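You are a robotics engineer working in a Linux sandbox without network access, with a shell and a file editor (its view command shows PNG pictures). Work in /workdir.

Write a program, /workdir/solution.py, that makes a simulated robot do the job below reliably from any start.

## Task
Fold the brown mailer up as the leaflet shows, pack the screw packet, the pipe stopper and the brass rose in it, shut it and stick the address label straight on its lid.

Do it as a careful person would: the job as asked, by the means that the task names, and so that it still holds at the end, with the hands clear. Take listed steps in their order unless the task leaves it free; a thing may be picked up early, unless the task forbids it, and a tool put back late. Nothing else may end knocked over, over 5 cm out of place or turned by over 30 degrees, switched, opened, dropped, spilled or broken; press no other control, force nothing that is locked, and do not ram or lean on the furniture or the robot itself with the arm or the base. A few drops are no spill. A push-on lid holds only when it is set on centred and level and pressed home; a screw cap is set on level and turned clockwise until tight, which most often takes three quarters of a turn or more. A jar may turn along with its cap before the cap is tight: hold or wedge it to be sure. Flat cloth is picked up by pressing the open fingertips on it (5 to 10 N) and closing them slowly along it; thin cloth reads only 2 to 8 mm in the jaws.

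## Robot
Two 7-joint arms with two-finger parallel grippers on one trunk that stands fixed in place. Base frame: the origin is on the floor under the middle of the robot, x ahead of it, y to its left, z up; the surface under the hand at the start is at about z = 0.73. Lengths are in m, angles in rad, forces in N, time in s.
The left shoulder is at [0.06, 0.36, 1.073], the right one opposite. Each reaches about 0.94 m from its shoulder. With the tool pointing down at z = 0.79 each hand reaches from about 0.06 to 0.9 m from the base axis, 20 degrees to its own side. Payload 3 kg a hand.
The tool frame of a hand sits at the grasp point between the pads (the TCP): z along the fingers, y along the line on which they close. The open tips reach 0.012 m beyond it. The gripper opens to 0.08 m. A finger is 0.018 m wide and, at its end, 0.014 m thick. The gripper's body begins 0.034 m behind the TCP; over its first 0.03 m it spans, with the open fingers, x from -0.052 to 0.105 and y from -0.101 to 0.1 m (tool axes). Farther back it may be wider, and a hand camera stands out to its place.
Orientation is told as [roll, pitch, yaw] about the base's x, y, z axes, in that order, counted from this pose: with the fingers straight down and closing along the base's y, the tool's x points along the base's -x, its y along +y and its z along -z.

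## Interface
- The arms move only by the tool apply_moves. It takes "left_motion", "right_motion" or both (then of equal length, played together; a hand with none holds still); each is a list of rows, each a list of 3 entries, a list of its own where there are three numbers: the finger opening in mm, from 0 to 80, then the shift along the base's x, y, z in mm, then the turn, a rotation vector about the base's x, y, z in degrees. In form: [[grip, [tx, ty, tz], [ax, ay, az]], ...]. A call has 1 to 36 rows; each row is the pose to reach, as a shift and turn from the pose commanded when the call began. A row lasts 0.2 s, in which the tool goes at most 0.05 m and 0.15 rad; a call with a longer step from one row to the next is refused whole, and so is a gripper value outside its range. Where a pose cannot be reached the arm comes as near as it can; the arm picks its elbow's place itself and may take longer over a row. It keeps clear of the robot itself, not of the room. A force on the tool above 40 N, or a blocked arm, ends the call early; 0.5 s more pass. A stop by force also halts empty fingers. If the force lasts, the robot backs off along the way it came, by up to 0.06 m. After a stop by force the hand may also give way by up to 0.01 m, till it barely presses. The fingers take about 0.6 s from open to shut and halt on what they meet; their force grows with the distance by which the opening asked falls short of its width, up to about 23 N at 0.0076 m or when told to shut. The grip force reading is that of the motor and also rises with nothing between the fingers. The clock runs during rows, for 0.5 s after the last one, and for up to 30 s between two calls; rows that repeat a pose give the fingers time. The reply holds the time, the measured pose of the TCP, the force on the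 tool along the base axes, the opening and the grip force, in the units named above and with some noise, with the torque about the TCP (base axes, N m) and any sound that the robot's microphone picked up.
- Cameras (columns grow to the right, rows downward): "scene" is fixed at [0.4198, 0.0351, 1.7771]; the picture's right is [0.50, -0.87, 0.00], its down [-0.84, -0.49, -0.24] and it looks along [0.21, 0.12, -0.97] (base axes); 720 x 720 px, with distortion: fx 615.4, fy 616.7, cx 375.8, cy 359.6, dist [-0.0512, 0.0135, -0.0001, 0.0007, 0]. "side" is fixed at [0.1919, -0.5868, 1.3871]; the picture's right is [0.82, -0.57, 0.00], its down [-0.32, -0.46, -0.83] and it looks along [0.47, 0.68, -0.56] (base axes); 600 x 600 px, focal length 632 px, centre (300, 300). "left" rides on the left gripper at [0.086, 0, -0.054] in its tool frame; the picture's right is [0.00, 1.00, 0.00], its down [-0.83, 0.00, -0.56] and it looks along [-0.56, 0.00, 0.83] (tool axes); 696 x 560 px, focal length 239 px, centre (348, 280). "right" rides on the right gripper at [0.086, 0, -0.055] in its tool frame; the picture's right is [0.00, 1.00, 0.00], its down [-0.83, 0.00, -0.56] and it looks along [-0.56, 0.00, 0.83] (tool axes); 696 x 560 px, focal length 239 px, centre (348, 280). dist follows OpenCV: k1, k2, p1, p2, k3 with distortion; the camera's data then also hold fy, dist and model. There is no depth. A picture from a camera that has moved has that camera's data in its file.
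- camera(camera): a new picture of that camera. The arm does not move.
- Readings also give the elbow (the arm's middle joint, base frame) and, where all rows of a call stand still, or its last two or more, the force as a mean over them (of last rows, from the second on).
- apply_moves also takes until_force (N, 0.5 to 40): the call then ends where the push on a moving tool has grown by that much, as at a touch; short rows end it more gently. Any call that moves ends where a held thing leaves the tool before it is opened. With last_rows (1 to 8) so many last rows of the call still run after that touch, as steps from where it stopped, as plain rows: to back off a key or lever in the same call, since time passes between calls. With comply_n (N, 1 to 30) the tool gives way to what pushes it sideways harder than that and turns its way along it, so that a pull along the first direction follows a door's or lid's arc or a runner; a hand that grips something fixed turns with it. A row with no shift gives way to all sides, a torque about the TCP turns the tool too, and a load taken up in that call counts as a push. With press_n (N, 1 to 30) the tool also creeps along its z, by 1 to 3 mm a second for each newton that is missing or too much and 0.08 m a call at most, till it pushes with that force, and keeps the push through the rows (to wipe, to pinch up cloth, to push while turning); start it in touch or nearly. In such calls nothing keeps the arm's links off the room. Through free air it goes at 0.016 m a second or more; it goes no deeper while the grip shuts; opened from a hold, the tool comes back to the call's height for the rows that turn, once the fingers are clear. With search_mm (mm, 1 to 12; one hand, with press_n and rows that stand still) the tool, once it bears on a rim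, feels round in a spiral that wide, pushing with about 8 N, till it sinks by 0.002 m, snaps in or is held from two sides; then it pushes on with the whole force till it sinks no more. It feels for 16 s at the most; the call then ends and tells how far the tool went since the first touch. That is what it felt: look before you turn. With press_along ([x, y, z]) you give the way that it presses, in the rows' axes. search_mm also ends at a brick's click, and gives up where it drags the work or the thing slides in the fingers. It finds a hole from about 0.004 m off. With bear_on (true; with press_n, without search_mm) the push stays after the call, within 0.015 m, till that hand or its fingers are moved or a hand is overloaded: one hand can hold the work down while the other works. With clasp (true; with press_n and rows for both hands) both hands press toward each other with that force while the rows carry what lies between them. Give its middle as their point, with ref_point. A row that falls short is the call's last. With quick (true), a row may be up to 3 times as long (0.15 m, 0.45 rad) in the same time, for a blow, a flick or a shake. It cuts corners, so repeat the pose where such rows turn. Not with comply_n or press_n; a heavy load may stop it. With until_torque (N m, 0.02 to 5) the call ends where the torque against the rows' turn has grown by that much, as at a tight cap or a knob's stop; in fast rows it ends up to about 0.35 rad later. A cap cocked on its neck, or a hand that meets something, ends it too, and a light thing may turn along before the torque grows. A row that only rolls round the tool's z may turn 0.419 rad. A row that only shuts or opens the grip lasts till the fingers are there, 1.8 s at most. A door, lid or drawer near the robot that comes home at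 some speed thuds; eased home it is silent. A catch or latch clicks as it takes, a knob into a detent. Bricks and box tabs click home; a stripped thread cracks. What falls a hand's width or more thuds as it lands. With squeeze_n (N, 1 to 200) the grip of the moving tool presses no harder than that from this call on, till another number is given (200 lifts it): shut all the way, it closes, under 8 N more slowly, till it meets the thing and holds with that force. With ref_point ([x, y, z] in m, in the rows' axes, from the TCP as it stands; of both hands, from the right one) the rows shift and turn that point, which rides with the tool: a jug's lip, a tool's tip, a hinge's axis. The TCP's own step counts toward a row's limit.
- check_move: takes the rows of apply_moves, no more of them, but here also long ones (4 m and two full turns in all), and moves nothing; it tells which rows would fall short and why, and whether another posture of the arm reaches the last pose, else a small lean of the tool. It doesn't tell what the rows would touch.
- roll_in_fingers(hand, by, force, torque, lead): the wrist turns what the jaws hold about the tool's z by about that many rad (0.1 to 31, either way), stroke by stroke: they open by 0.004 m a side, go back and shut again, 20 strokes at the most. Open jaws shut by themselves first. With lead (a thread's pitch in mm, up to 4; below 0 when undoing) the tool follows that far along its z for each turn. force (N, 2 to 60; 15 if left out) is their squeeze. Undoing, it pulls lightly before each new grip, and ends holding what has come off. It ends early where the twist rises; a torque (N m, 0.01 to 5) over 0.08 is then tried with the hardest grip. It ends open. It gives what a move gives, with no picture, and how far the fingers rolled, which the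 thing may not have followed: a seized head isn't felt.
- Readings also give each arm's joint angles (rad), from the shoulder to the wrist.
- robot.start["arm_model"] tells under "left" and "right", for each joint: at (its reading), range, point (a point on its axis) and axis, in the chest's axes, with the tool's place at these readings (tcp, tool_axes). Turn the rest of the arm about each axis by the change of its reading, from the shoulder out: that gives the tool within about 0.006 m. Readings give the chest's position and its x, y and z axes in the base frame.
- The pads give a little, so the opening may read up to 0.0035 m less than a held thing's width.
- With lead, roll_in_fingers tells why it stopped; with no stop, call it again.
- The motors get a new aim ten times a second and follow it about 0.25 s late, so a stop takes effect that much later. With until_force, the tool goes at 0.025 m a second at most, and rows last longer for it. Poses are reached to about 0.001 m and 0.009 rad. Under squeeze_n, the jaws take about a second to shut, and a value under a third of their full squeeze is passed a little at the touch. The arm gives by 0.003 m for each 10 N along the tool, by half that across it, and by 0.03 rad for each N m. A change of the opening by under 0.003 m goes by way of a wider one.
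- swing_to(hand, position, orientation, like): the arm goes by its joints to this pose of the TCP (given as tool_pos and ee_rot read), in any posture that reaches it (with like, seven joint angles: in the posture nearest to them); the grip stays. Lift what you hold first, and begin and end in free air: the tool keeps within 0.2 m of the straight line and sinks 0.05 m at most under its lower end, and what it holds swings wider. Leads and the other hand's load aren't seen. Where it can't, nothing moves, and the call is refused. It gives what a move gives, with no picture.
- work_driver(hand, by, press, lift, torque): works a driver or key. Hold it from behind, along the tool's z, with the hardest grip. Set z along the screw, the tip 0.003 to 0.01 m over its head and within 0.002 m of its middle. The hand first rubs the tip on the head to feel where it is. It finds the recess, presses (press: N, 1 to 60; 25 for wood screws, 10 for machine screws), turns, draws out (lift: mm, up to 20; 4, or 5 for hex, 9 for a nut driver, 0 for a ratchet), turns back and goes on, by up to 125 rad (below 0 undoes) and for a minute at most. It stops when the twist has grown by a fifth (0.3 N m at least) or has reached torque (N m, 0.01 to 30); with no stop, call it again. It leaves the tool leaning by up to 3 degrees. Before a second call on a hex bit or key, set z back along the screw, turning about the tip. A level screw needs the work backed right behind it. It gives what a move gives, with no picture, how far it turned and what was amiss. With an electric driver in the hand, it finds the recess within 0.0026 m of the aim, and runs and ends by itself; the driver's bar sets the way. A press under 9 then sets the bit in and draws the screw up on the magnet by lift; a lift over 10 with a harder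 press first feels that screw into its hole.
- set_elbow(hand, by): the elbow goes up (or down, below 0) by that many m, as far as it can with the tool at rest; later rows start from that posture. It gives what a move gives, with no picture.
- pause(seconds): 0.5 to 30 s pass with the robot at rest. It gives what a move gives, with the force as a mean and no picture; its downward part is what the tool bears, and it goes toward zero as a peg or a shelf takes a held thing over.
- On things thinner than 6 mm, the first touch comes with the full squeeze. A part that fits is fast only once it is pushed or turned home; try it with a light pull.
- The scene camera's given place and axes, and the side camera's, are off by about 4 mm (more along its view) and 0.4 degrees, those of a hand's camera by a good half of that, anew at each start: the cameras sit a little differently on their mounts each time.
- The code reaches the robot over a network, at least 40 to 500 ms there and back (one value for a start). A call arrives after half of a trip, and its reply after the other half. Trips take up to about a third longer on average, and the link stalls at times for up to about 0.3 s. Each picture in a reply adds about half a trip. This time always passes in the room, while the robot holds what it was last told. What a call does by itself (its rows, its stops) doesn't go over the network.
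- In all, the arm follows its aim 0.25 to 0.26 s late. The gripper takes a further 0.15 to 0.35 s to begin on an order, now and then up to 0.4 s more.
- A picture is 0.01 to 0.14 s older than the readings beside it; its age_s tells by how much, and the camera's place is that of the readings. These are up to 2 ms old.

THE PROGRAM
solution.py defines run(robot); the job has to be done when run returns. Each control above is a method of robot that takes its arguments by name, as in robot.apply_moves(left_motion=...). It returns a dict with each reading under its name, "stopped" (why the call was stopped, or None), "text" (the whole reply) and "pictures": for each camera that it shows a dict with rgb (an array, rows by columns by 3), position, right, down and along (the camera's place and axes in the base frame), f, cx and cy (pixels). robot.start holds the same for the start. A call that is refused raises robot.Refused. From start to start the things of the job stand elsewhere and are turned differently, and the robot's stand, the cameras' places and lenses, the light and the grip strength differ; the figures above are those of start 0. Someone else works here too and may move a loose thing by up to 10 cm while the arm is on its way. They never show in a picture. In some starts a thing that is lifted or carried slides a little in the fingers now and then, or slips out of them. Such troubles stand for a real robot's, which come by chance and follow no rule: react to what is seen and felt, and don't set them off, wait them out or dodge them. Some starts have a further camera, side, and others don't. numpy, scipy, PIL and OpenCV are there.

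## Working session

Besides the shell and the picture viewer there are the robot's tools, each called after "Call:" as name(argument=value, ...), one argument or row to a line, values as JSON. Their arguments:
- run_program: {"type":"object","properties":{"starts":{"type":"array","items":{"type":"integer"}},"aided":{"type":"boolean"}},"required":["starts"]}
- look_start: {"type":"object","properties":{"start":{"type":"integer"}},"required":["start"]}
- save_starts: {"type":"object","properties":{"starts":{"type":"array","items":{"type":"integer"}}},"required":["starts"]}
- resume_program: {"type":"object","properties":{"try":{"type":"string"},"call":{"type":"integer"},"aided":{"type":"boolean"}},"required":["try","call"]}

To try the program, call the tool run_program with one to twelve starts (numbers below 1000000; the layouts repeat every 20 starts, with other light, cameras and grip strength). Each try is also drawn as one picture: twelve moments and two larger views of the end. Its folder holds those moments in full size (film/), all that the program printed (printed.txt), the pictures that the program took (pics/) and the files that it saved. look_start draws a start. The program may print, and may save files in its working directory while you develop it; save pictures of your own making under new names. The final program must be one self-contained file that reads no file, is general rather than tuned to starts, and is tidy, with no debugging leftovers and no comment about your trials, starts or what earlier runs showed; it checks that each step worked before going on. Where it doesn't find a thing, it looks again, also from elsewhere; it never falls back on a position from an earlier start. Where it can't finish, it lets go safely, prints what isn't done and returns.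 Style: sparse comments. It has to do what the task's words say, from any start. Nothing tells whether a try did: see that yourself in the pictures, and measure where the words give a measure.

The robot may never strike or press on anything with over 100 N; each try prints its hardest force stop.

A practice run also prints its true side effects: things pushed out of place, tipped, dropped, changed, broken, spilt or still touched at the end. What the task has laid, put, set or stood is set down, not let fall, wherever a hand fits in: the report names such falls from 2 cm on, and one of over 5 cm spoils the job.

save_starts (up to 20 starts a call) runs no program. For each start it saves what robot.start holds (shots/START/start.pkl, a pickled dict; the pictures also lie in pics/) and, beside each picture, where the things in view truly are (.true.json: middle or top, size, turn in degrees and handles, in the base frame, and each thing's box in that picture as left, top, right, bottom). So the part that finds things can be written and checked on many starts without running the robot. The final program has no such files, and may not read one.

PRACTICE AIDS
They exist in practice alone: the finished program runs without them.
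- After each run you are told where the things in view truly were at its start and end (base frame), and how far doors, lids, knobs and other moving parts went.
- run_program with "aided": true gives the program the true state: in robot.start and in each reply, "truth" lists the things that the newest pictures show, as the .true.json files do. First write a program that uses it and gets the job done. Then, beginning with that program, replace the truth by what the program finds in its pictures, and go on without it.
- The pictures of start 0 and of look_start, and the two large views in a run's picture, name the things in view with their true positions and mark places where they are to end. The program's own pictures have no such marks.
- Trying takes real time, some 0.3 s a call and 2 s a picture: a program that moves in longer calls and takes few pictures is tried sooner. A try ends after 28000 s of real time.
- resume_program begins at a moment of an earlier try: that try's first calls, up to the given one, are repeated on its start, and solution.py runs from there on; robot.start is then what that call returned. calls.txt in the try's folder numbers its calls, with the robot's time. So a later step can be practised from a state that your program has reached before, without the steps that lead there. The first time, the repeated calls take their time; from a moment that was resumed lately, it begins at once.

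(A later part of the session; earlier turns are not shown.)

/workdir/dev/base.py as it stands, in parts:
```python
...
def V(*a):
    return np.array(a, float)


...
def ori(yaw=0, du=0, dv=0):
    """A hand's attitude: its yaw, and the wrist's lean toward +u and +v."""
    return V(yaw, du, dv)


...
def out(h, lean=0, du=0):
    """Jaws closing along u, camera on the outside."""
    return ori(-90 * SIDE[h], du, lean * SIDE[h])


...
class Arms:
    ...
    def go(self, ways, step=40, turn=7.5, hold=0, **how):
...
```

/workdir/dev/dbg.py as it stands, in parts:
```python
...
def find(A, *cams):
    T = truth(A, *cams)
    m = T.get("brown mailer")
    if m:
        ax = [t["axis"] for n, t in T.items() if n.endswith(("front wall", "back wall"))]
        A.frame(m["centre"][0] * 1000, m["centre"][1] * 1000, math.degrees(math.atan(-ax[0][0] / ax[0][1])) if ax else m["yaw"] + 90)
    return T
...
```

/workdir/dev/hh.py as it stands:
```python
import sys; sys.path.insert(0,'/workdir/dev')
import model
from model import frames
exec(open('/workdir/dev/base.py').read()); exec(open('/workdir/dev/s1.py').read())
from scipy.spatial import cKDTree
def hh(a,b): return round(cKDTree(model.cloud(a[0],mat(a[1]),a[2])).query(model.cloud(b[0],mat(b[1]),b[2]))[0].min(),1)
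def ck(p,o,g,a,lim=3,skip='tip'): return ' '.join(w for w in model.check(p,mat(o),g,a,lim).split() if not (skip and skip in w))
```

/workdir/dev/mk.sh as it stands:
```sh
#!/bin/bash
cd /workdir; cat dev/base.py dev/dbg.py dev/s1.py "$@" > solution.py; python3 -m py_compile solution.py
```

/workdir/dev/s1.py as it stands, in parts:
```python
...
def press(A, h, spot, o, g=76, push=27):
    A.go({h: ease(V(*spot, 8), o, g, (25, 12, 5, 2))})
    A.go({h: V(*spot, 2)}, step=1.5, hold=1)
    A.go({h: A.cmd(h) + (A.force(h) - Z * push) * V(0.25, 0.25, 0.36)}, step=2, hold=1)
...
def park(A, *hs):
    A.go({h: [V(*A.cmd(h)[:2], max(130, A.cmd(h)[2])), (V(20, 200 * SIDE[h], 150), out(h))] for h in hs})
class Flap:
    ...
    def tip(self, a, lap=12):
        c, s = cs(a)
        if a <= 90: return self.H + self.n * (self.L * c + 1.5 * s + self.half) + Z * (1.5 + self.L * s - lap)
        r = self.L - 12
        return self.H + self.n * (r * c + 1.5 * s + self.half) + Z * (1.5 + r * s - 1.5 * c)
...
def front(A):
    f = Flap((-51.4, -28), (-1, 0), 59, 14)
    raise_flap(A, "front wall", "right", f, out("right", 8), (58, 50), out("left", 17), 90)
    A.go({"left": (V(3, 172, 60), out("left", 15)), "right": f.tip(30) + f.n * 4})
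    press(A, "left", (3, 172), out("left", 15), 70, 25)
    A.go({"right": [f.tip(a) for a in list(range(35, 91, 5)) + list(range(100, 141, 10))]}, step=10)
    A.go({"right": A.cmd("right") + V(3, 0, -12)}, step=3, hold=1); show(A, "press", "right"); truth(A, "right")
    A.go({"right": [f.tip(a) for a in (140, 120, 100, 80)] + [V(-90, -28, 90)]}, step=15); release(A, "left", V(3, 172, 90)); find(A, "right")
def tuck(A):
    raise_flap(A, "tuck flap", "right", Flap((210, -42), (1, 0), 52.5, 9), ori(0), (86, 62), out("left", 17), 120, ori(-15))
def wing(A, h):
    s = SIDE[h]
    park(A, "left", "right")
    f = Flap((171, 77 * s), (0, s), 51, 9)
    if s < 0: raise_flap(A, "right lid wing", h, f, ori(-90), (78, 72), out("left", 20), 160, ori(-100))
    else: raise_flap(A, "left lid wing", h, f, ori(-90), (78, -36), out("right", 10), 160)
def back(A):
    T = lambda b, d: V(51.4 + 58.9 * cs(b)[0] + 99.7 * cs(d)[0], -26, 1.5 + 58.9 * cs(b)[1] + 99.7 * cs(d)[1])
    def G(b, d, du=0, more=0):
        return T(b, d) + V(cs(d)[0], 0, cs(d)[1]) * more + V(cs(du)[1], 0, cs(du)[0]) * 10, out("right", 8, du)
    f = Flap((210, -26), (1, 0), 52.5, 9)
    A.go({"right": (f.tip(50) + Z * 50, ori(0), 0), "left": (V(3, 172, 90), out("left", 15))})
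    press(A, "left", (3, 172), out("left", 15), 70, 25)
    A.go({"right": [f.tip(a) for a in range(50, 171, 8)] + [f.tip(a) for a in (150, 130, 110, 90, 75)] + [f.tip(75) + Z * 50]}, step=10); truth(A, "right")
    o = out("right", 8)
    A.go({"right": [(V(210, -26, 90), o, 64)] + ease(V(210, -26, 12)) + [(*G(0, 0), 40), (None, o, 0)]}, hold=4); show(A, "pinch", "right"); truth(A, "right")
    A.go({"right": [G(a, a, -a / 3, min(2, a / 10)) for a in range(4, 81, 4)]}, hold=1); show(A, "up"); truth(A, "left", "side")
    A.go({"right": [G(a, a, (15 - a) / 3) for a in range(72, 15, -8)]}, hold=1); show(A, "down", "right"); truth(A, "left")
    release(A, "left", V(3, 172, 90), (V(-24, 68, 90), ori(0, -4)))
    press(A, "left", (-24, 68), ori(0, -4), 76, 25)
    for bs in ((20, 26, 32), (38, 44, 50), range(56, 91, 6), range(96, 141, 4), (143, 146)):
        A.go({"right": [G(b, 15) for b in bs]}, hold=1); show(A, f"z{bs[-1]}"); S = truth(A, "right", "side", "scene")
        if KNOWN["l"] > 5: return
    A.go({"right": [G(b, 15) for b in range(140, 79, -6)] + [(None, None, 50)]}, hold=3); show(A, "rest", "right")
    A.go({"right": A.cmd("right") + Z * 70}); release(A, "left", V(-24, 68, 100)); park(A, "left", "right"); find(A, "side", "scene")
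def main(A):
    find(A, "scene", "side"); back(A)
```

```bash
cd /workdir
python3 - <<'E'
s=open('dev/s1.py').read()
s=s.replace("120, ori(-15))","170, ori(-35))")
i=s.index('    f = Flap((210, -26)'); j=s.index('    o = out("right", 8)\n    A.go({"right": [(V(210')
s=s[:i]+'''    A.go({"left": (V(3, 172, 90), out("left", 15))})
    press(A, "left", (3, 172), out("left", 15), 70, 25)
'''+s[j:]
s=s.replace('KNOWN["l"]','KNOWN.get("l", 0)')
i=s.index('def main(A)')
s=s[:i]+'''def main(A):
    find(A, "scene")
    front(A); tuck(A); wing(A, "right"); wing(A, "left"); park(A, "left", "right"); find(A, "scene", "side"); back(A)
'''
open('dev/s1.py','w').write(s)
exec(open('/workdir/dev/hh.py').read())
f=Flap((210,-42),(1,0),52.5,9); H=(V(86,62,5.5),out('left',17),76)
for a in (90,105,120,145,170): print(a,ck(*H,dict(front=80,tuck=a)),'|',hh(H,(f.tip(a),ori(-35 if a>90 else 0),0)))
H=(V(78,72,6),out('left',20),76); print(ck(*H,dict(front=80,tuck=92)))
H=(V(78,-36,4.5),out('right',10),76); print(ck(*H,dict(front=80,tuck=92,wingR=88)))
E
dev/mk.sh
```

```text
90  | 18.8
105  | 21.5
120  | 12.7
145  | 0.7
170  | 1.3
```

Call:
run_program(
  starts=[8],
  aided=true,
)

```text
start 8: the program ran to its end; ended at 274 s after 137 calls; force stops 1, the hardest at 42 N; side effects: parcel is still touched; parcel flap is still touched; parcel left side is still touched; picture: runs/040_start8/film.png
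truly, at the start (base frame, m): brown mailer middle [0.438, -0.04, 0.743], turned -90.0 degrees; screw packet middle [0.523, 0.224, 0.75], turned -109.0 degrees; brown mailer inside top [0.442, -0.04, 0.745], turned -90.0 degrees; pipe stopper middle [0.415, 0.3, 0.75], turned -7.0 degrees; brass rose middle [0.649, 0.3, 0.75], turned -109.0 degrees; address label middle [0.493, -0.34, 0.817], turned -90.0 degrees; brown mailer left inner wall middle [0.438, 0.143, 0.743], turned to -0.0 degrees (shut 90.0, open 0.0); brown mailer right lid wing middle [0.599, -0.138, 0.743], turned to 0.0 degrees (shut 90.0, open 0.0); brown mailer left wall top middle [0.438, 0.111, 0.743], turned to -0.0 degrees (shut 90.0, open 0.0); brown mailer right back ear middle [0.518, -0.147, 0.743], turned to 0.0 degrees (shut 90.0, open 0.0); label feeder middle [0.554, -0.34, 0.779], turned -90.0 degrees; brown mailer left outer wall middle [0.438, 0.078, 0.743], turned to 0.0 degrees (shut 90.0, open 0.0); brown mailer lid middle [0.598, -0.04, 0.743], turned to -0.0 degrees (shut 90.0, open 0.0); brown mailer tuck flap middle [0.674, -0.04, 0.743], turned to -0.0 degrees (shut 90.0, open 0.0); brown mailer left back ear middle [0.518, 0.068, 0.743], turned to 0.0 degrees (shut 90.0, open 0.0); brown mailer back wall middle [0.519, -0.04, 0.743], turned to -0.0 degrees (shut 90.0, open 0.0)
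truly, at the end (base frame, m): brown mailer middle [0.429, -0.045, 0.744], turned -90.0 degrees; screw packet middle [0.523, 0.224, 0.75], turned -109.0 degrees; brown mailer inside top [0.433, -0.045, 0.745], turned -90.0 degrees; pipe stopper middle [0.415, 0.3, 0.75], turned -7.0 degrees; brass rose middle [0.649, 0.3, 0.75], turned -109.0 degrees; address label middle [0.494, -0.34, 0.817], turned -90.0 degrees; brown mailer tuck flap middle [0.602, -0.047, 0.87], turned to 53.8 degrees (shut 90.0, open 0.0); brown mailer left outer wall middle [0.43, 0.073, 0.744], turned to -0.1 degrees (shut 90.0, open 0.0); brown mailer left front ear middle [0.371, 0.062, 0.771], turned to -2.6 degrees (shut 90.0, open 0.0); brown mailer lid middle [0.565, -0.046, 0.813], turned to 0.2 degrees (shut 90.0, open 0.0); brown mailer left wall top middle [0.43, 0.105, 0.744], turned to 0.4 degrees (shut 90.0, open 0.0); brown mailer right lid wing middle [0.551, -0.124, 0.83], turned to 88.3 degrees (shut 90.0, open 0.0); brown mailer front wall middle [0.371, -0.045, 0.772], turned to 77.8 degrees (shut 90.0, open 0.0); brown mailer left back ear middle [0.503, 0.061, 0.762], turned to 0.4 degrees (shut 90.0, open 0.0); brown mailer left inner wall middle [0.43, 0.137, 0.744], turned to 0.1 degrees (shut 90.0, open 0.0); brown mailer back wall middle [0.504, -0.046, 0.763], turned to 38.9 degrees (shut 90.0, open 0.0)
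truly, parts that move: brown mailer left inner wall turns from 90 (shut) to 0 (open) degrees: -0 at the start, -0 to 1.6 on the way, 0.1 at the end; brown mailer right lid wing turns from 90 (shut) to 0 (open) degrees: 0 at the start, 0 to 162.6 on the way, 88.3 at the end; brown mailer left wall top turns from 90 (shut) to 0 (open) degrees: -0 at the start, -0.6 to 1 on the way, 0.4 at the end; brown mailer right back ear turns from 90 (shut) to 0 (open) degrees: 0 at the start, 0 to 0.1 on the way, 0.1 at the end; brown mailer left outer wall turns from 90 (shut) to 0 (open) degrees: 0 at the start, -1.9 to 1 on the way, -0.1 at the end; brown mailer lid turns from 90 (shut) to 0 (open) degrees: -0 at the start, -2.1 to 8.5 on the way, 0.2 at the end; brown mailer tuck flap turns from 90 (shut) to 0 (open) degrees: -0 at the start, -0 to 171.5 on the way, 53.8 at the end; brown mailer left back ear turns from 90 (shut) to 0 (open) degrees: 0 at the start, 0 to 0.4 on the way, 0.4 at the end
 T: box [-1,0,1] y0 t0
seat 1.4 t=87 | r [272.5,-43.9,2.2] d [-1,0,0] F [4.4,1.3,-0.4] w 0
   1.4
pry t=93 | r [261.4,-43.4,30.1] d [0,0,0] F [0.3,0.3,-0.3] w 0
   T: tf=2 box [-1,1,1] y0 t0
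   T: box [0,1,1] y0 t0
seat 1.3 t=101 | r [272.1,-41.7,2.0] d [-1,0,0] F [3.8,0.0,-0.5] w 0
   1.5
pry t=110 | r [264.0,-43.6,30.0] d [-1,0,0] F [6.8,-2.9,0.1] w 0
   T: l=3 tf=28 box [-1,0,2] y-1 t0
   T: l=0 tf=8 box [-1,0,1] y0 t0
top t=126 | r [178.8,-40.5,9.8] d [1,-1,0] F [2.1,-0.7,1.8] w 0
   T: tf=172 box [0,0,1] y0 t0
   T: tf=92 box [0,0,1] y0 t0
seat 1.0 t=152 | r [170.5,-136.7,1.4] d [0,1,0] F [0.8,-3.2,0.1] w 0
   1.4
pry t=157 | r [171.0,-126.8,30.4] d [0,1,-1] F [0.3,-6.3,2.4] w 0
   T: rlw=35 box [2,-1,1] y0 t0
   T: rlw=12 box [2,-1,1] y0 t0
top t=172 | r [170.4,-49.4,15.1] d [1,0,1] F [-0.3,0.7,1.2] w 0
   T: rlw=162 box [0,0,1] y0 t0
   T: rlw=88 box [0,0,1] y0 t0
seat 1.5 t=200 | l [171.6,136.7,1.4] d [0,-1,0] F [1.6,5.1,0.0] w 0
   1.4
pry t=204 | l [172.3,126.2,30.4] d [0,-1,0] F [0.3,5.6,1.4] w 0
   T: llw=35 box [2,1,1] y0 t0
   T: llw=13 box [2,1,1] y0 t0
top t=219 | l [171.6,50.0,16.4] d [-1,0,0] F [-0.4,0.5,0.3] w 0
   T: llw=160 box [1,0,1] y0 t0
   T: llw=86 box [0,0,1] y0 t0
   T: box [0,0,1] y0 t0
pinch t=241 | r [210.9,-27.6,11.4] d [-1,2,0] F [1.9,-1.7,0.9] w 3
   T: tf=90 box [1,0,2] y0 t0
up t=246 | l [4.8,171.8,5.3] d [-2,1,-9] F [-3.1,0.5,23.1] w 70 | r [74.5,-26.2,169.5] d [0,0,-1] F [0.9,-0.4,-0.6] w 3
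   T: bw=74 liw=2 low=-2 l=8 tf=35 box [-2,0,5] y-1 t1
down t=250 | r [204.5,-26.7,56.3] d [-1,1,-1] F [2.5,-3.3,1.7] w 2
   T: bw=17 low=1 l=-2 tf=76 box [1,0,3] y-1 t1
z32 t=263 | l [-22.9,67.9,3.5] d [-1,0,-8] F [-2.5,6.2,22.9] w 75 | r [198.8,-26.9,68.3] d [-1,1,0] F [3.0,2.1,0.9] w 2
   T: tf=70 box [-1,-1,1] y0 t0
z50 t=266 | l [-23.2,67.3,3.3] d [-1,1,-8] F [-2.8,4.3,22.5] w 75 | r [189.5,-28.6,85.6] d [-4,3,-3] F [8.4,0.1,4.6] w 2
   T: tf=64 box [-1,-2,1] y0 t0
z86 t=270 | l [-25.1,67.5,3.3] d [1,1,-8] F [-9.1,5.2,24.2] w 76 | r [165.1,-32.0,110.8] d [-13,6,-15] F [27.1,-6.4,20.9] w 5
   T: box [-6,-2,1] y-2 t0
TROUBLE stopped in row 3 (right hand): the force on the tool passed its limit at 42 N (the readings are from after the stop); the commanded pose is now the measured one
ABORT t=273 | l [-25.6,67.7,3.8] d [0,0,-1] F [1.1,0.1,3.4] w 76 | r [157.4,-33.5,111.9] d [0,0,0] F [-0.1,-0.2,-0.5] w 3 STOP row 3 (right hand): the force on the tool passed its limit at 42 N (the reading
   T: bw=39 l=0 tf=54 box [-16,-5,2] y0 t0
```

```bash
cd /workdir; ls; cat dev/base.py
```

```text
__pycache__
dev
pics
runs
shots
solution.py
start0
import math
import numpy as np, cv2
from scipy.spatial.transform import Rotation as Rot

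X, Y, Z = np.eye(3)
DOWN = np.diag([-1.0, 1.0, -1.0])
TIP = 12.0
HANDS = ("left", "right")
SIDE = {"left": 1, "right": -1}
OTHER = {"left": "right", "right": "left"}


def V(*a):
    return np.array(a, float)


def cs(deg):
    return math.cos(math.radians(deg)), math.sin(math.radians(deg))


def rot(axis, deg):
    return Rot.from_rotvec(np.asarray(axis, float) * math.radians(deg)).as_matrix()


def ori(yaw=0, du=0, dv=0):
    """A hand's attitude: its yaw, and the wrist's lean toward +u and +v."""
    return V(yaw, du, dv)


def mat(o):
    return Rot.from_euler("XYZ", [-o[2], o[1], o[0]], degrees=True).as_matrix() @ DOWN


def out(h, lean=0, du=0):
    """Jaws closing along u, camera on the outside."""
    return ori(-90 * SIDE[h], du, lean * SIDE[h])


class Trouble(Exception):
    pass


class Arms:
    """Moves the fingertips in the mailer's frame (mm): u toward the lid, v left, z up from the board."""

    def __init__(self, robot):
        self.robot, self.last = robot, robot.start
        self.O, self.F = V(0, 0, 742), np.eye(3)
        self.aim, self.yaw, self.grip = {}, {}, {}
        for h in HANDS:
            self.aim[h] = self.measured(h)
            self.sync(h)
            self.grip[h] = min(80.0, self.width(h))

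    def frame(self, x, y, yaw):
        self.O, self.F = V(x, y, self.O[2]), rot(Z, yaw)

    def measured(self, h):
        R = Rot.from_euler("xyz", self.last[h + "_ee_rot"]).as_matrix() @ DOWN
        return 1000 * np.array(self.last[h + "_tool_pos"]), R

    def local(self, h, p, R):
        a = Rot.from_matrix(self.F.T @ R @ DOWN).as_euler("XYZ", degrees=True)
        yaw = a[2] + 360 * round((self.yaw[h] - a[2]) / 360)
        return self.F.T @ (p + R[:, 2] * TIP - self.O), ori(yaw, a[1], -a[0])

    def at(self, h):
        return self.local(h, *self.measured(h))[0]

    def cmd(self, h):
        return self.local(h, *self.aim[h])[0]

    def attitude(self, h):
        return self.local(h, *self.aim[h])[1]

    def force(self, h):
        return self.F.T @ np.array(self.last[h + "_contact_force"])

    def width(self, h):
        return 1000 * self.last[h + "_gripper_width"]

    def sync(self, h):
        """Takes the aim from the readings, allowing for the arm's give."""
        p, R = self.measured(h)
        f, z = np.array(self.last[h + "_contact_force"]), R[:, 2]
        if Rot.from_matrix(R @ self.aim[h][1].T).magnitude() < 0.04:
            R = self.aim[h][1]
        self.aim[h] = p - 0.15 * (f + z * (f @ z)), R
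        q = self.last[h + "_joint angles"]
        self.yaw[h] = -SIDE[h] * math.degrees(q[0] + q[2] - q[6])

    def rows(self, ways, step, turn):
        """Cuts waypoints (place[, attitude[, opening]]; None keeps a value) into rows."""
        now = {h: (*self.local(h, *self.aim[h]), self.grip[h]) for h in ways}
        rows = {h: [] for h in ways}
        for k in range(max(map(len, ways.values()))):
            to, n = {}, 1
            for h, way in ways.items():
                w = way[k] if k < len(way) else ()
                w = (w if isinstance(w, tuple) else (w,)) + (None,) * 3
                to[h] = [a if b is None else b for a, b in zip(now[h], w)]
                angle = np.linalg.norm(to[h][1] - now[h][1])
                n = max(n, math.ceil(np.linalg.norm(to[h][0] - now[h][0]) / step - 1e-6), math.ceil(angle / turn - 1e-6))
            for h in ways:
                for t in np.arange(1, n + 1) / n:
                    p, o = (a + (b - a) * t for a, b in zip(now[h][:2], to[h]))
                    R = self.F @ mat(o)
                    rows[h].append((self.O + self.F @ p - R[:, 2] * TIP, R, to[h][2], o[0]))
            now = to
        return rows

    def go(self, ways, step=40, turn=7.5, hold=0, **how):
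        rows = self.rows({h: w if isinstance(w, list) else [w] for h, w in ways.items()}, step, turn)
        for r in rows.values():
            r += [r[-1]] * hold
        if "press_along" in how:
            how["press_along"] = (self.F @ how["press_along"]).tolist()
        for k in range(0, len(r), 36):
            motion = {}
            for h in rows:
                p0, R0 = self.aim[h]
                motion[h + "_motion"] = [[float(g), (p - p0).tolist(), Rot.from_matrix(R @ R0.T).as_rotvec(degrees=True).tolist()]
                                         for p, R, g, _ in rows[h][k:k + 36]]
            self.last = self.robot.apply_moves(**motion, **how)
            for h in rows:
                p, R, self.grip[h], self.yaw[h] = rows[h][k:k + 36][-1]
                self.aim[h] = p, R
            stop = self.last["stopped"]
            for h in HANDS if stop else rows if "press_n" in how else ():
                self.sync(h)
            if stop and "until_force" in how and "changed by" in stop:
                return True
            if stop or any(np.linalg.norm(self.measured(h)[0] - self.aim[h][0]) > 22 for h in rows):
                raise Trouble(stop or "a pose was out of reach")
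        return False
```

```bash
cd /workdir; cat dev/dbg.py; cat dev/s1.py; cat dev/mk.sh dev/p.sh; cat dev/model.py; cat dev/hh.py
```

```text
def show(A, tag, *hs):
    s = f"{tag} t={A.last['clock']:.0f}"
    for h in hs or HANDS:
        s += f" | {h[0]} {np.round(A.at(h),1).tolist()} d {np.round(A.cmd(h) - A.at(h)).astype(int).tolist()} F {np.round(A.force(h),1).tolist()} w {A.width(h):.0f}"
    if A.last["stopped"]: s += " STOP " + str(A.last["stopped"])[11:90]
    extra = [l[:150] for l in A.last["text"].split("\n") if not l.startswith(("clock", "left_", "right_", "chest", "left joints", "right joints", "stop"))]
    print(s.replace(", ", ","), *extra)
KNOWN = {}
def truth(A, *cams):
    T = {}
    for c in cams:
        for t in A.robot.camera(camera=c).get("truth", []): T[t["name"]] = t
    s = ""
    for n, t in sorted(T.items()):
        k = "".join(w[0] for w in n.split()[2:])
        if "now" in t and abs(t["now"] - KNOWN.get(k, 0)) > 1.5: s += f" {k}={t['now']:.0f}"; KNOWN[k] = t["now"]
    m = T.get("brown mailer")
    if m: s += f" box {np.round(A.F.T @ (np.array(m['centre']) * 1000 - A.O)).astype(int).tolist()} y{m['yaw']+90:.0f} t{m['tilt']}"
    print("   T:" + s.replace(", ", ","))
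    return T
def find(A, *cams):
    T = truth(A, *cams)
    m = T.get("brown mailer")
    if m:
        ax = [t["axis"] for n, t in T.items() if n.endswith(("front wall", "back wall"))]
        A.frame(m["centre"][0] * 1000, m["centre"][1] * 1000, math.degrees(math.atan(-ax[0][0] / ax[0][1])) if ax else m["yaw"] + 90)
    return T
def run(robot):
    A = Arms(robot)
    try: main(A)
    except Trouble as e:
        print("TROUBLE", str(e)[:200]); show(A, "ABORT"); truth(A, "side", "scene")
def ease(p, o=None, g=None, zs=(22, 12, 6, 3, 1, 0)):
    return [(p + Z * z, o, g) for z in zs]
def press(A, h, spot, o, g=76, push=27):
    A.go({h: ease(V(*spot, 8), o, g, (25, 12, 5, 2))})
    A.go({h: V(*spot, 2)}, step=1.5, hold=1)
    A.go({h: A.cmd(h) + (A.force(h) - Z * push) * V(0.25, 0.25, 0.36)}, step=2, hold=1)
def release(A, h, *to):
    A.go({h: [A.at(h) + Z * 3, A.at(h) + Z * 25, *to]})
def park(A, *hs):
    A.go({h: [V(*A.cmd(h)[:2], max(130, A.cmd(h)[2])), (V(20, 200 * SIDE[h], 150), out(h))] for h in hs})
class Flap:
    def __init__(self, hinge, n, length, half):
        self.H, self.n, self.L, self.half = V(*hinge, 0), V(*n, 0), length, half
    def tip(self, a, lap=12):
        c, s = cs(a)
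        if a <= 90: return self.H + self.n * (self.L * c + 1.5 * s + self.half) + Z * (1.5 + self.L * s - lap)
        r = self.L - 12
        return self.H + self.n * (r * c + 1.5 * s + self.half) + Z * (1.5 + r * s - 1.5 * c)
def pry(A, h, f, o, top=34, N=9):
    R = mat(o)
    low = 9 * abs(R[2, 0]) + 14 * abs(R[2, 1])
    p = f.H + f.n * (f.L + f.half + 2.5) + Z * low
    def seat():
        for _ in range(6):
            z = A.at(h)[2] - low
            if z < 1.55: break
            A.go({h: A.cmd(h) - Z * min(0.7, (z - 1.1) * 0.6)}, step=0.35, hold=1)
        return z
    A.go({h: ease(p + Z * 1.8, o, 0)}, hold=1)
    z = seat()
    A.go({h: [A.cmd(h)] * 5}, press_n=3, press_along=-f.n); show(A, f"seat {z:.1f}", h)
    z = seat(); print(f"   {z:.1f}")
    p = A.cmd(h)
    way = [p + f.L * (f.n * (c - 1) + Z * s) for c, s in (cs(top * k) for k in (.02, .06, .11, .18, .27, .38, .5, .62, .73, .83, .92, 1))]
    A.go({h: [p] * 7 + way}, press_n=N, press_along=-f.n); show(A, f"pry", h)
def raise_flap(A, name, h, f, o, spot, oh, to, oend=None):
    k = OTHER[h]
    A.go({h: (f.H + f.n * (f.L + f.half + 3) + Z * 90, o, 0), k: (V(*spot, 90), oh, 76)})
    press(A, k, spot, oh)
    for _ in range(4):
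        pry(A, h, f, o); truth(A, h)
        p = f.H + f.n * (f.L + f.half + 4)
        A.go({h: [p + Z * 35, p + Z * 20]}, step=20, hold=1); T = find(A, h)
        if T["brown mailer " + name]["now"] > 4: break
    A.go({h: ease(p + Z * 3.5, zs=(8, 4, 1.5, 0))})
    A.go({h: [f.tip(12, 10)] * 5 + [f.tip(a, 10) for a in range(15, 58, 3)]}, press_n=5, press_along=-f.n)
    A.go({h: [(f.tip(a), oend if a > 90 else None) for a in range(65, to + 1, 5)]}, step=6, hold=1); show(A, "top", h); truth(A, h)
    A.go({h: [f.tip(a) for a in range(to - 10, 40, -15)] + [f.tip(40) + f.n * 6 + Z * 50]}, step=15)
    release(A, k, V(*spot, 90)); find(A, h)
def front(A):
    f = Flap((-51.4, -28), (-1, 0), 59, 14)
    raise_flap(A, "front wall", "right", f, out("right", 8), (58, 50), out("left", 17), 90)
    A.go({"left": (V(3, 172, 60), out("left", 15)), "right": f.tip(30) + f.n * 4})
    press(A, "left", (3, 172), out("left", 15), 70, 25)
    A.go({"right": [f.tip(a) for a in list(range(35, 91, 5)) + list(range(100, 141, 10))]}, step=10)
    A.go({"right": A.cmd("right") + V(3, 0, -12)}, step=3, hold=1); show(A, "press", "right"); truth(A, "right")
    A.go({"right": [f.tip(a) for a in (140, 120, 100, 80)] + [V(-90, -28, 90)]}, step=15); release(A, "left", V(3, 172, 90)); find(A, "right")
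def tuck(A):
    raise_flap(A, "tuck flap", "right", Flap((210, -42), (1, 0), 52.5, 9), ori(0), (86, 62), out("left", 17), 170, ori(-35))
def wing(A, h):
    s = SIDE[h]
    park(A, "left", "right")
    f = Flap((171, 77 * s), (0, s), 51, 9)
    if s < 0: raise_flap(A, "right lid wing", h, f, ori(-90), (78, 72), out("left", 20), 160, ori(-100))
    else: raise_flap(A, "left lid wing", h, f, ori(-90), (78, -36), out("right", 10), 160)
def back(A):
    T = lambda b, d: V(51.4 + 58.9 * cs(b)[0] + 99.7 * cs(d)[0], -26, 1.5 + 58.9 * cs(b)[1] + 99.7 * cs(d)[1])
    def G(b, d, du=0, more=0):
        return T(b, d) + V(cs(d)[0], 0, cs(d)[1]) * more + V(cs(du)[1], 0, cs(du)[0]) * 10, out("right", 8, du)
    A.go({"left": (V(3, 172, 90), out("left", 15))})
    press(A, "left", (3, 172), out("left", 15), 70, 25)
    o = out("right", 8)
    A.go({"right": [(V(210, -26, 90), o, 64)] + ease(V(210, -26, 12)) + [(*G(0, 0), 40), (None, o, 0)]}, hold=4); show(A, "pinch", "right"); truth(A, "right")
    A.go({"right": [G(a, a, -a / 3, min(2, a / 10)) for a in range(4, 81, 4)]}, hold=1); show(A, "up"); truth(A, "left", "side")
    A.go({"right": [G(a, a, (15 - a) / 3) for a in range(72, 15, -8)]}, hold=1); show(A, "down", "right"); truth(A, "left")
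    release(A, "left", V(3, 172, 90), (V(-24, 68, 90), ori(0, -4)))
    press(A, "left", (-24, 68), ori(0, -4), 76, 25)
    for bs in ((20, 26, 32), (38, 44, 50), range(56, 91, 6), range(96, 141, 4), (143, 146)):
        A.go({"right": [G(b, 15) for b in bs]}, hold=1); show(A, f"z{bs[-1]}"); S = truth(A, "right", "side", "scene")
        if KNOWN.get("l", 0) > 5: return
    A.go({"right": [G(b, 15) for b in range(140, 79, -6)] + [(None, None, 50)]}, hold=3); show(A, "rest", "right")
    A.go({"right": A.cmd("right") + Z * 70}); release(A, "left", V(-24, 68, 100)); park(A, "left", "right"); find(A, "side", "scene")
def main(A):
    find(A, "scene")
    front(A); tuck(A); wing(A, "right"); wing(A, "left"); park(A, "left", "right"); find(A, "scene", "side"); back(A)
#!/bin/bash
cd /workdir; cat dev/base.py dev/dbg.py dev/s1.py "$@" > solution.py; python3 -m py_compile solution.py
#!/bin/bash
d=$(ls -d /workdir/runs/* | tail -1); echo $d; sed -E 's/ [a-z]+=-?0\b//g' $d/printed.txt | cut -c1-${1:-220}
import sys, math, numpy as np, cv2
sys.path.insert(0, '/workdir/dev')
from base_old import rot, ori, V, X, Y, Z
def sym(h): return h + [(u, -v) for u, v in h[::-1]]
def mir(P, su, sv): return [(u * su, v * sv) for u, v in P]
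EAR = [(54.5, 85), (108, 85), (108, 107), (92, 132), (54.5, 132)]
WING = [(113, 77), (203, 77), (186, 128), (156, 128), (142, 120), (132, 112), (123, 103), (117, 92)]
PAN = {"floor": (None, None, None, sym([(-51.4, 88.2), (51.4, 88.2)])),
       "front": ("floor", (-51.4, 0), Y, sym([(-110.5, 85), (-51.4, 85)])),
       "back": ("floor", (51.4, 0), -Y, sym([(51.4, 85), (110.3, 85)])),
       "lid": ("back", (110.3, 0), -Y, sym([(110.3, 77), (210, 77)])),
       "tuck": ("lid", (210, 0), -Y, sym([(210, 73), (241, 73), (256, 66), (262.5, 51)]))}
for n, s in (("L", 1), ("R", -1)):
    PAN["fear" + n] = ("front", (0, 85 * s), X * s, mir(EAR, -1, s))
    PAN["bear" + n] = ("back", (0, 85 * s), X * s, mir(EAR, 1, s))
    PAN["wing" + n] = ("lid", (0, 77 * s), X * s, mir(WING, 1, s))
    PAN["outer" + n] = ("floor", (0, 88.2 * s), X * s, mir([(-53, 88.2), (53, 88.2), (53, 147.2), (-53, 147.2)], 1, s))
    PAN["top" + n] = ("outer" + n, (0, 147.2 * s), X * s, mir([(-48.5, 147.2), (48.5, 147.2), (48.5, 154), (-48.5, 154)], 1, s))
    PAN["inner" + n] = ("top" + n, (0, 154 * s), X * s, mir([(-48.5, 154), (48.5, 154), (45.5, 209.5), (-45.5, 209.5)], 1, s))
def frames(a):
    T = {}
    for n, (par, h, ax, P) in PAN.items():
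        if par is None: T[n] = (np.eye(3), np.zeros(3)); continue
        R0, t0 = T[par]; R = rot(ax, a.get(n, 0)); h = V(*h, 1.5)
        T[n] = (R0 @ R, t0 + R0 @ (h - R @ h))
    return T
def fill(P, d=2.5):
    P = np.array(P, np.float32); out = []
    for a, b in zip(P, np.roll(P, -1, 0)):
        out += list(np.linspace(a, b, int(np.linalg.norm(b - a) / 1.5) + 2))
    for u in np.arange(P[:, 0].min(), P[:, 0].max(), d):
        for v in np.arange(P[:, 1].min(), P[:, 1].max(), d):
            if cv2.pointPolygonTest(P, (float(u), float(v)), False) > 0: out.append((u, v))
    return np.c_[np.array(out), np.full(len(out), 1.5)]
PTS = {n: fill(p[3]) for n, p in PAN.items()}
from scipy.spatial import ConvexHull
def hull(*levels):
    return np.array([(x, y, -h) for h, x0, x1, y0, y1 in levels for x in (x0, x1) for y in (y0, y1)], float)
def hand(g):
    H = {}
    for n, s in (("f+", 1), ("f-", -1)):
        H[n + "tip"] = hull((0, -9, 9, s * g / 2, s * (g / 2 + 14)), (20, -9, 9, s * g / 2, s * (g / 2 + 15)))
        H[n + "up"] = hull((16, -9, 9, s * (g / 2 + 2), s * (g / 2 + 14.5)), (46, -10.5, 10.5, s * (g / 2 + 2), s * (g / 2 + 26)))
    H["body"] = np.r_[hull((46, -17, 17, -101, 101), (105, -21, 21, -101, 101)), hull((80, -31, 31, -35, 35), (112, -31, 31, -35, 35))]
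    H["block"] = hull((57, -52, -30, -15, 15), (95, -52, -30, -15, 15))
    H["cam"] = hull((54, 75, 113, -15, 15), (92, 75, 113, -15, 15))
    H["strut"] = hull((70, 80, 95, -6, 6), (115, 25, 40, -6, 6))
    c = np.radians(np.arange(0, 360, 30))
    H["wrist"] = np.array([(r * math.cos(t), r * math.sin(t), -h) for t in c for r, h in ((44, 112), (52, 200), (50, 280))])
    return H
_H = {}
def hulls(g):
    g = round(g)
    if g not in _H: _H[g] = {n: (P, ConvexHull(P).equations) for n, P in hand(g).items()}
    return _H[g]
def check(p, R, g, a, lim=6, extra=None):
    T = frames(a); out = []
    W = {n: PTS[n] @ T[n][0].T + T[n][1] for n in PAN}
    W.update(extra or {})
    for hn, (P, E) in hulls(g).items():
        z = (P @ R.T + p)[:, 2].min()
        if z < lim: out.append((z, hn, "board"))
        for n, Q in W.items():
            d = (((Q - p) @ R) @ E[:, :3].T + E[:, 3]).max(1).min() - 1.5
            if d < lim: out.append((d, hn, n))
    return " ".join(f"{h}/{n}:{d:.1f}" for d, h, n in sorted(out))
def cloud(p, R, g):
    rng = np.random.default_rng(0); out = []
    for P, E in hulls(g).values():
        i = ConvexHull(P).simplices; w = rng.dirichlet([.5] * 3, (len(i), 40))
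        out.append(np.einsum('tkw,twd->tkd', w, P[i]).reshape(-1, 3))
    return np.concatenate(out) @ R.T + p
import sys; sys.path.insert(0,'/workdir/dev')
import model
from model import frames
exec(open('/workdir/dev/base.py').read()); exec(open('/workdir/dev/s1.py').read())
from scipy.spatial import cKDTree
def hh(a,b): return round(cKDTree(model.cloud(a[0],mat(a[1]),a[2])).query(model.cloud(b[0],mat(b[1]),b[2]))[0].min(),1)
def ck(p,o,g,a,lim=3,skip='tip'): return ' '.join(w for w in model.check(p,mat(o),g,a,lim).split() if not (skip and skip in w))
```

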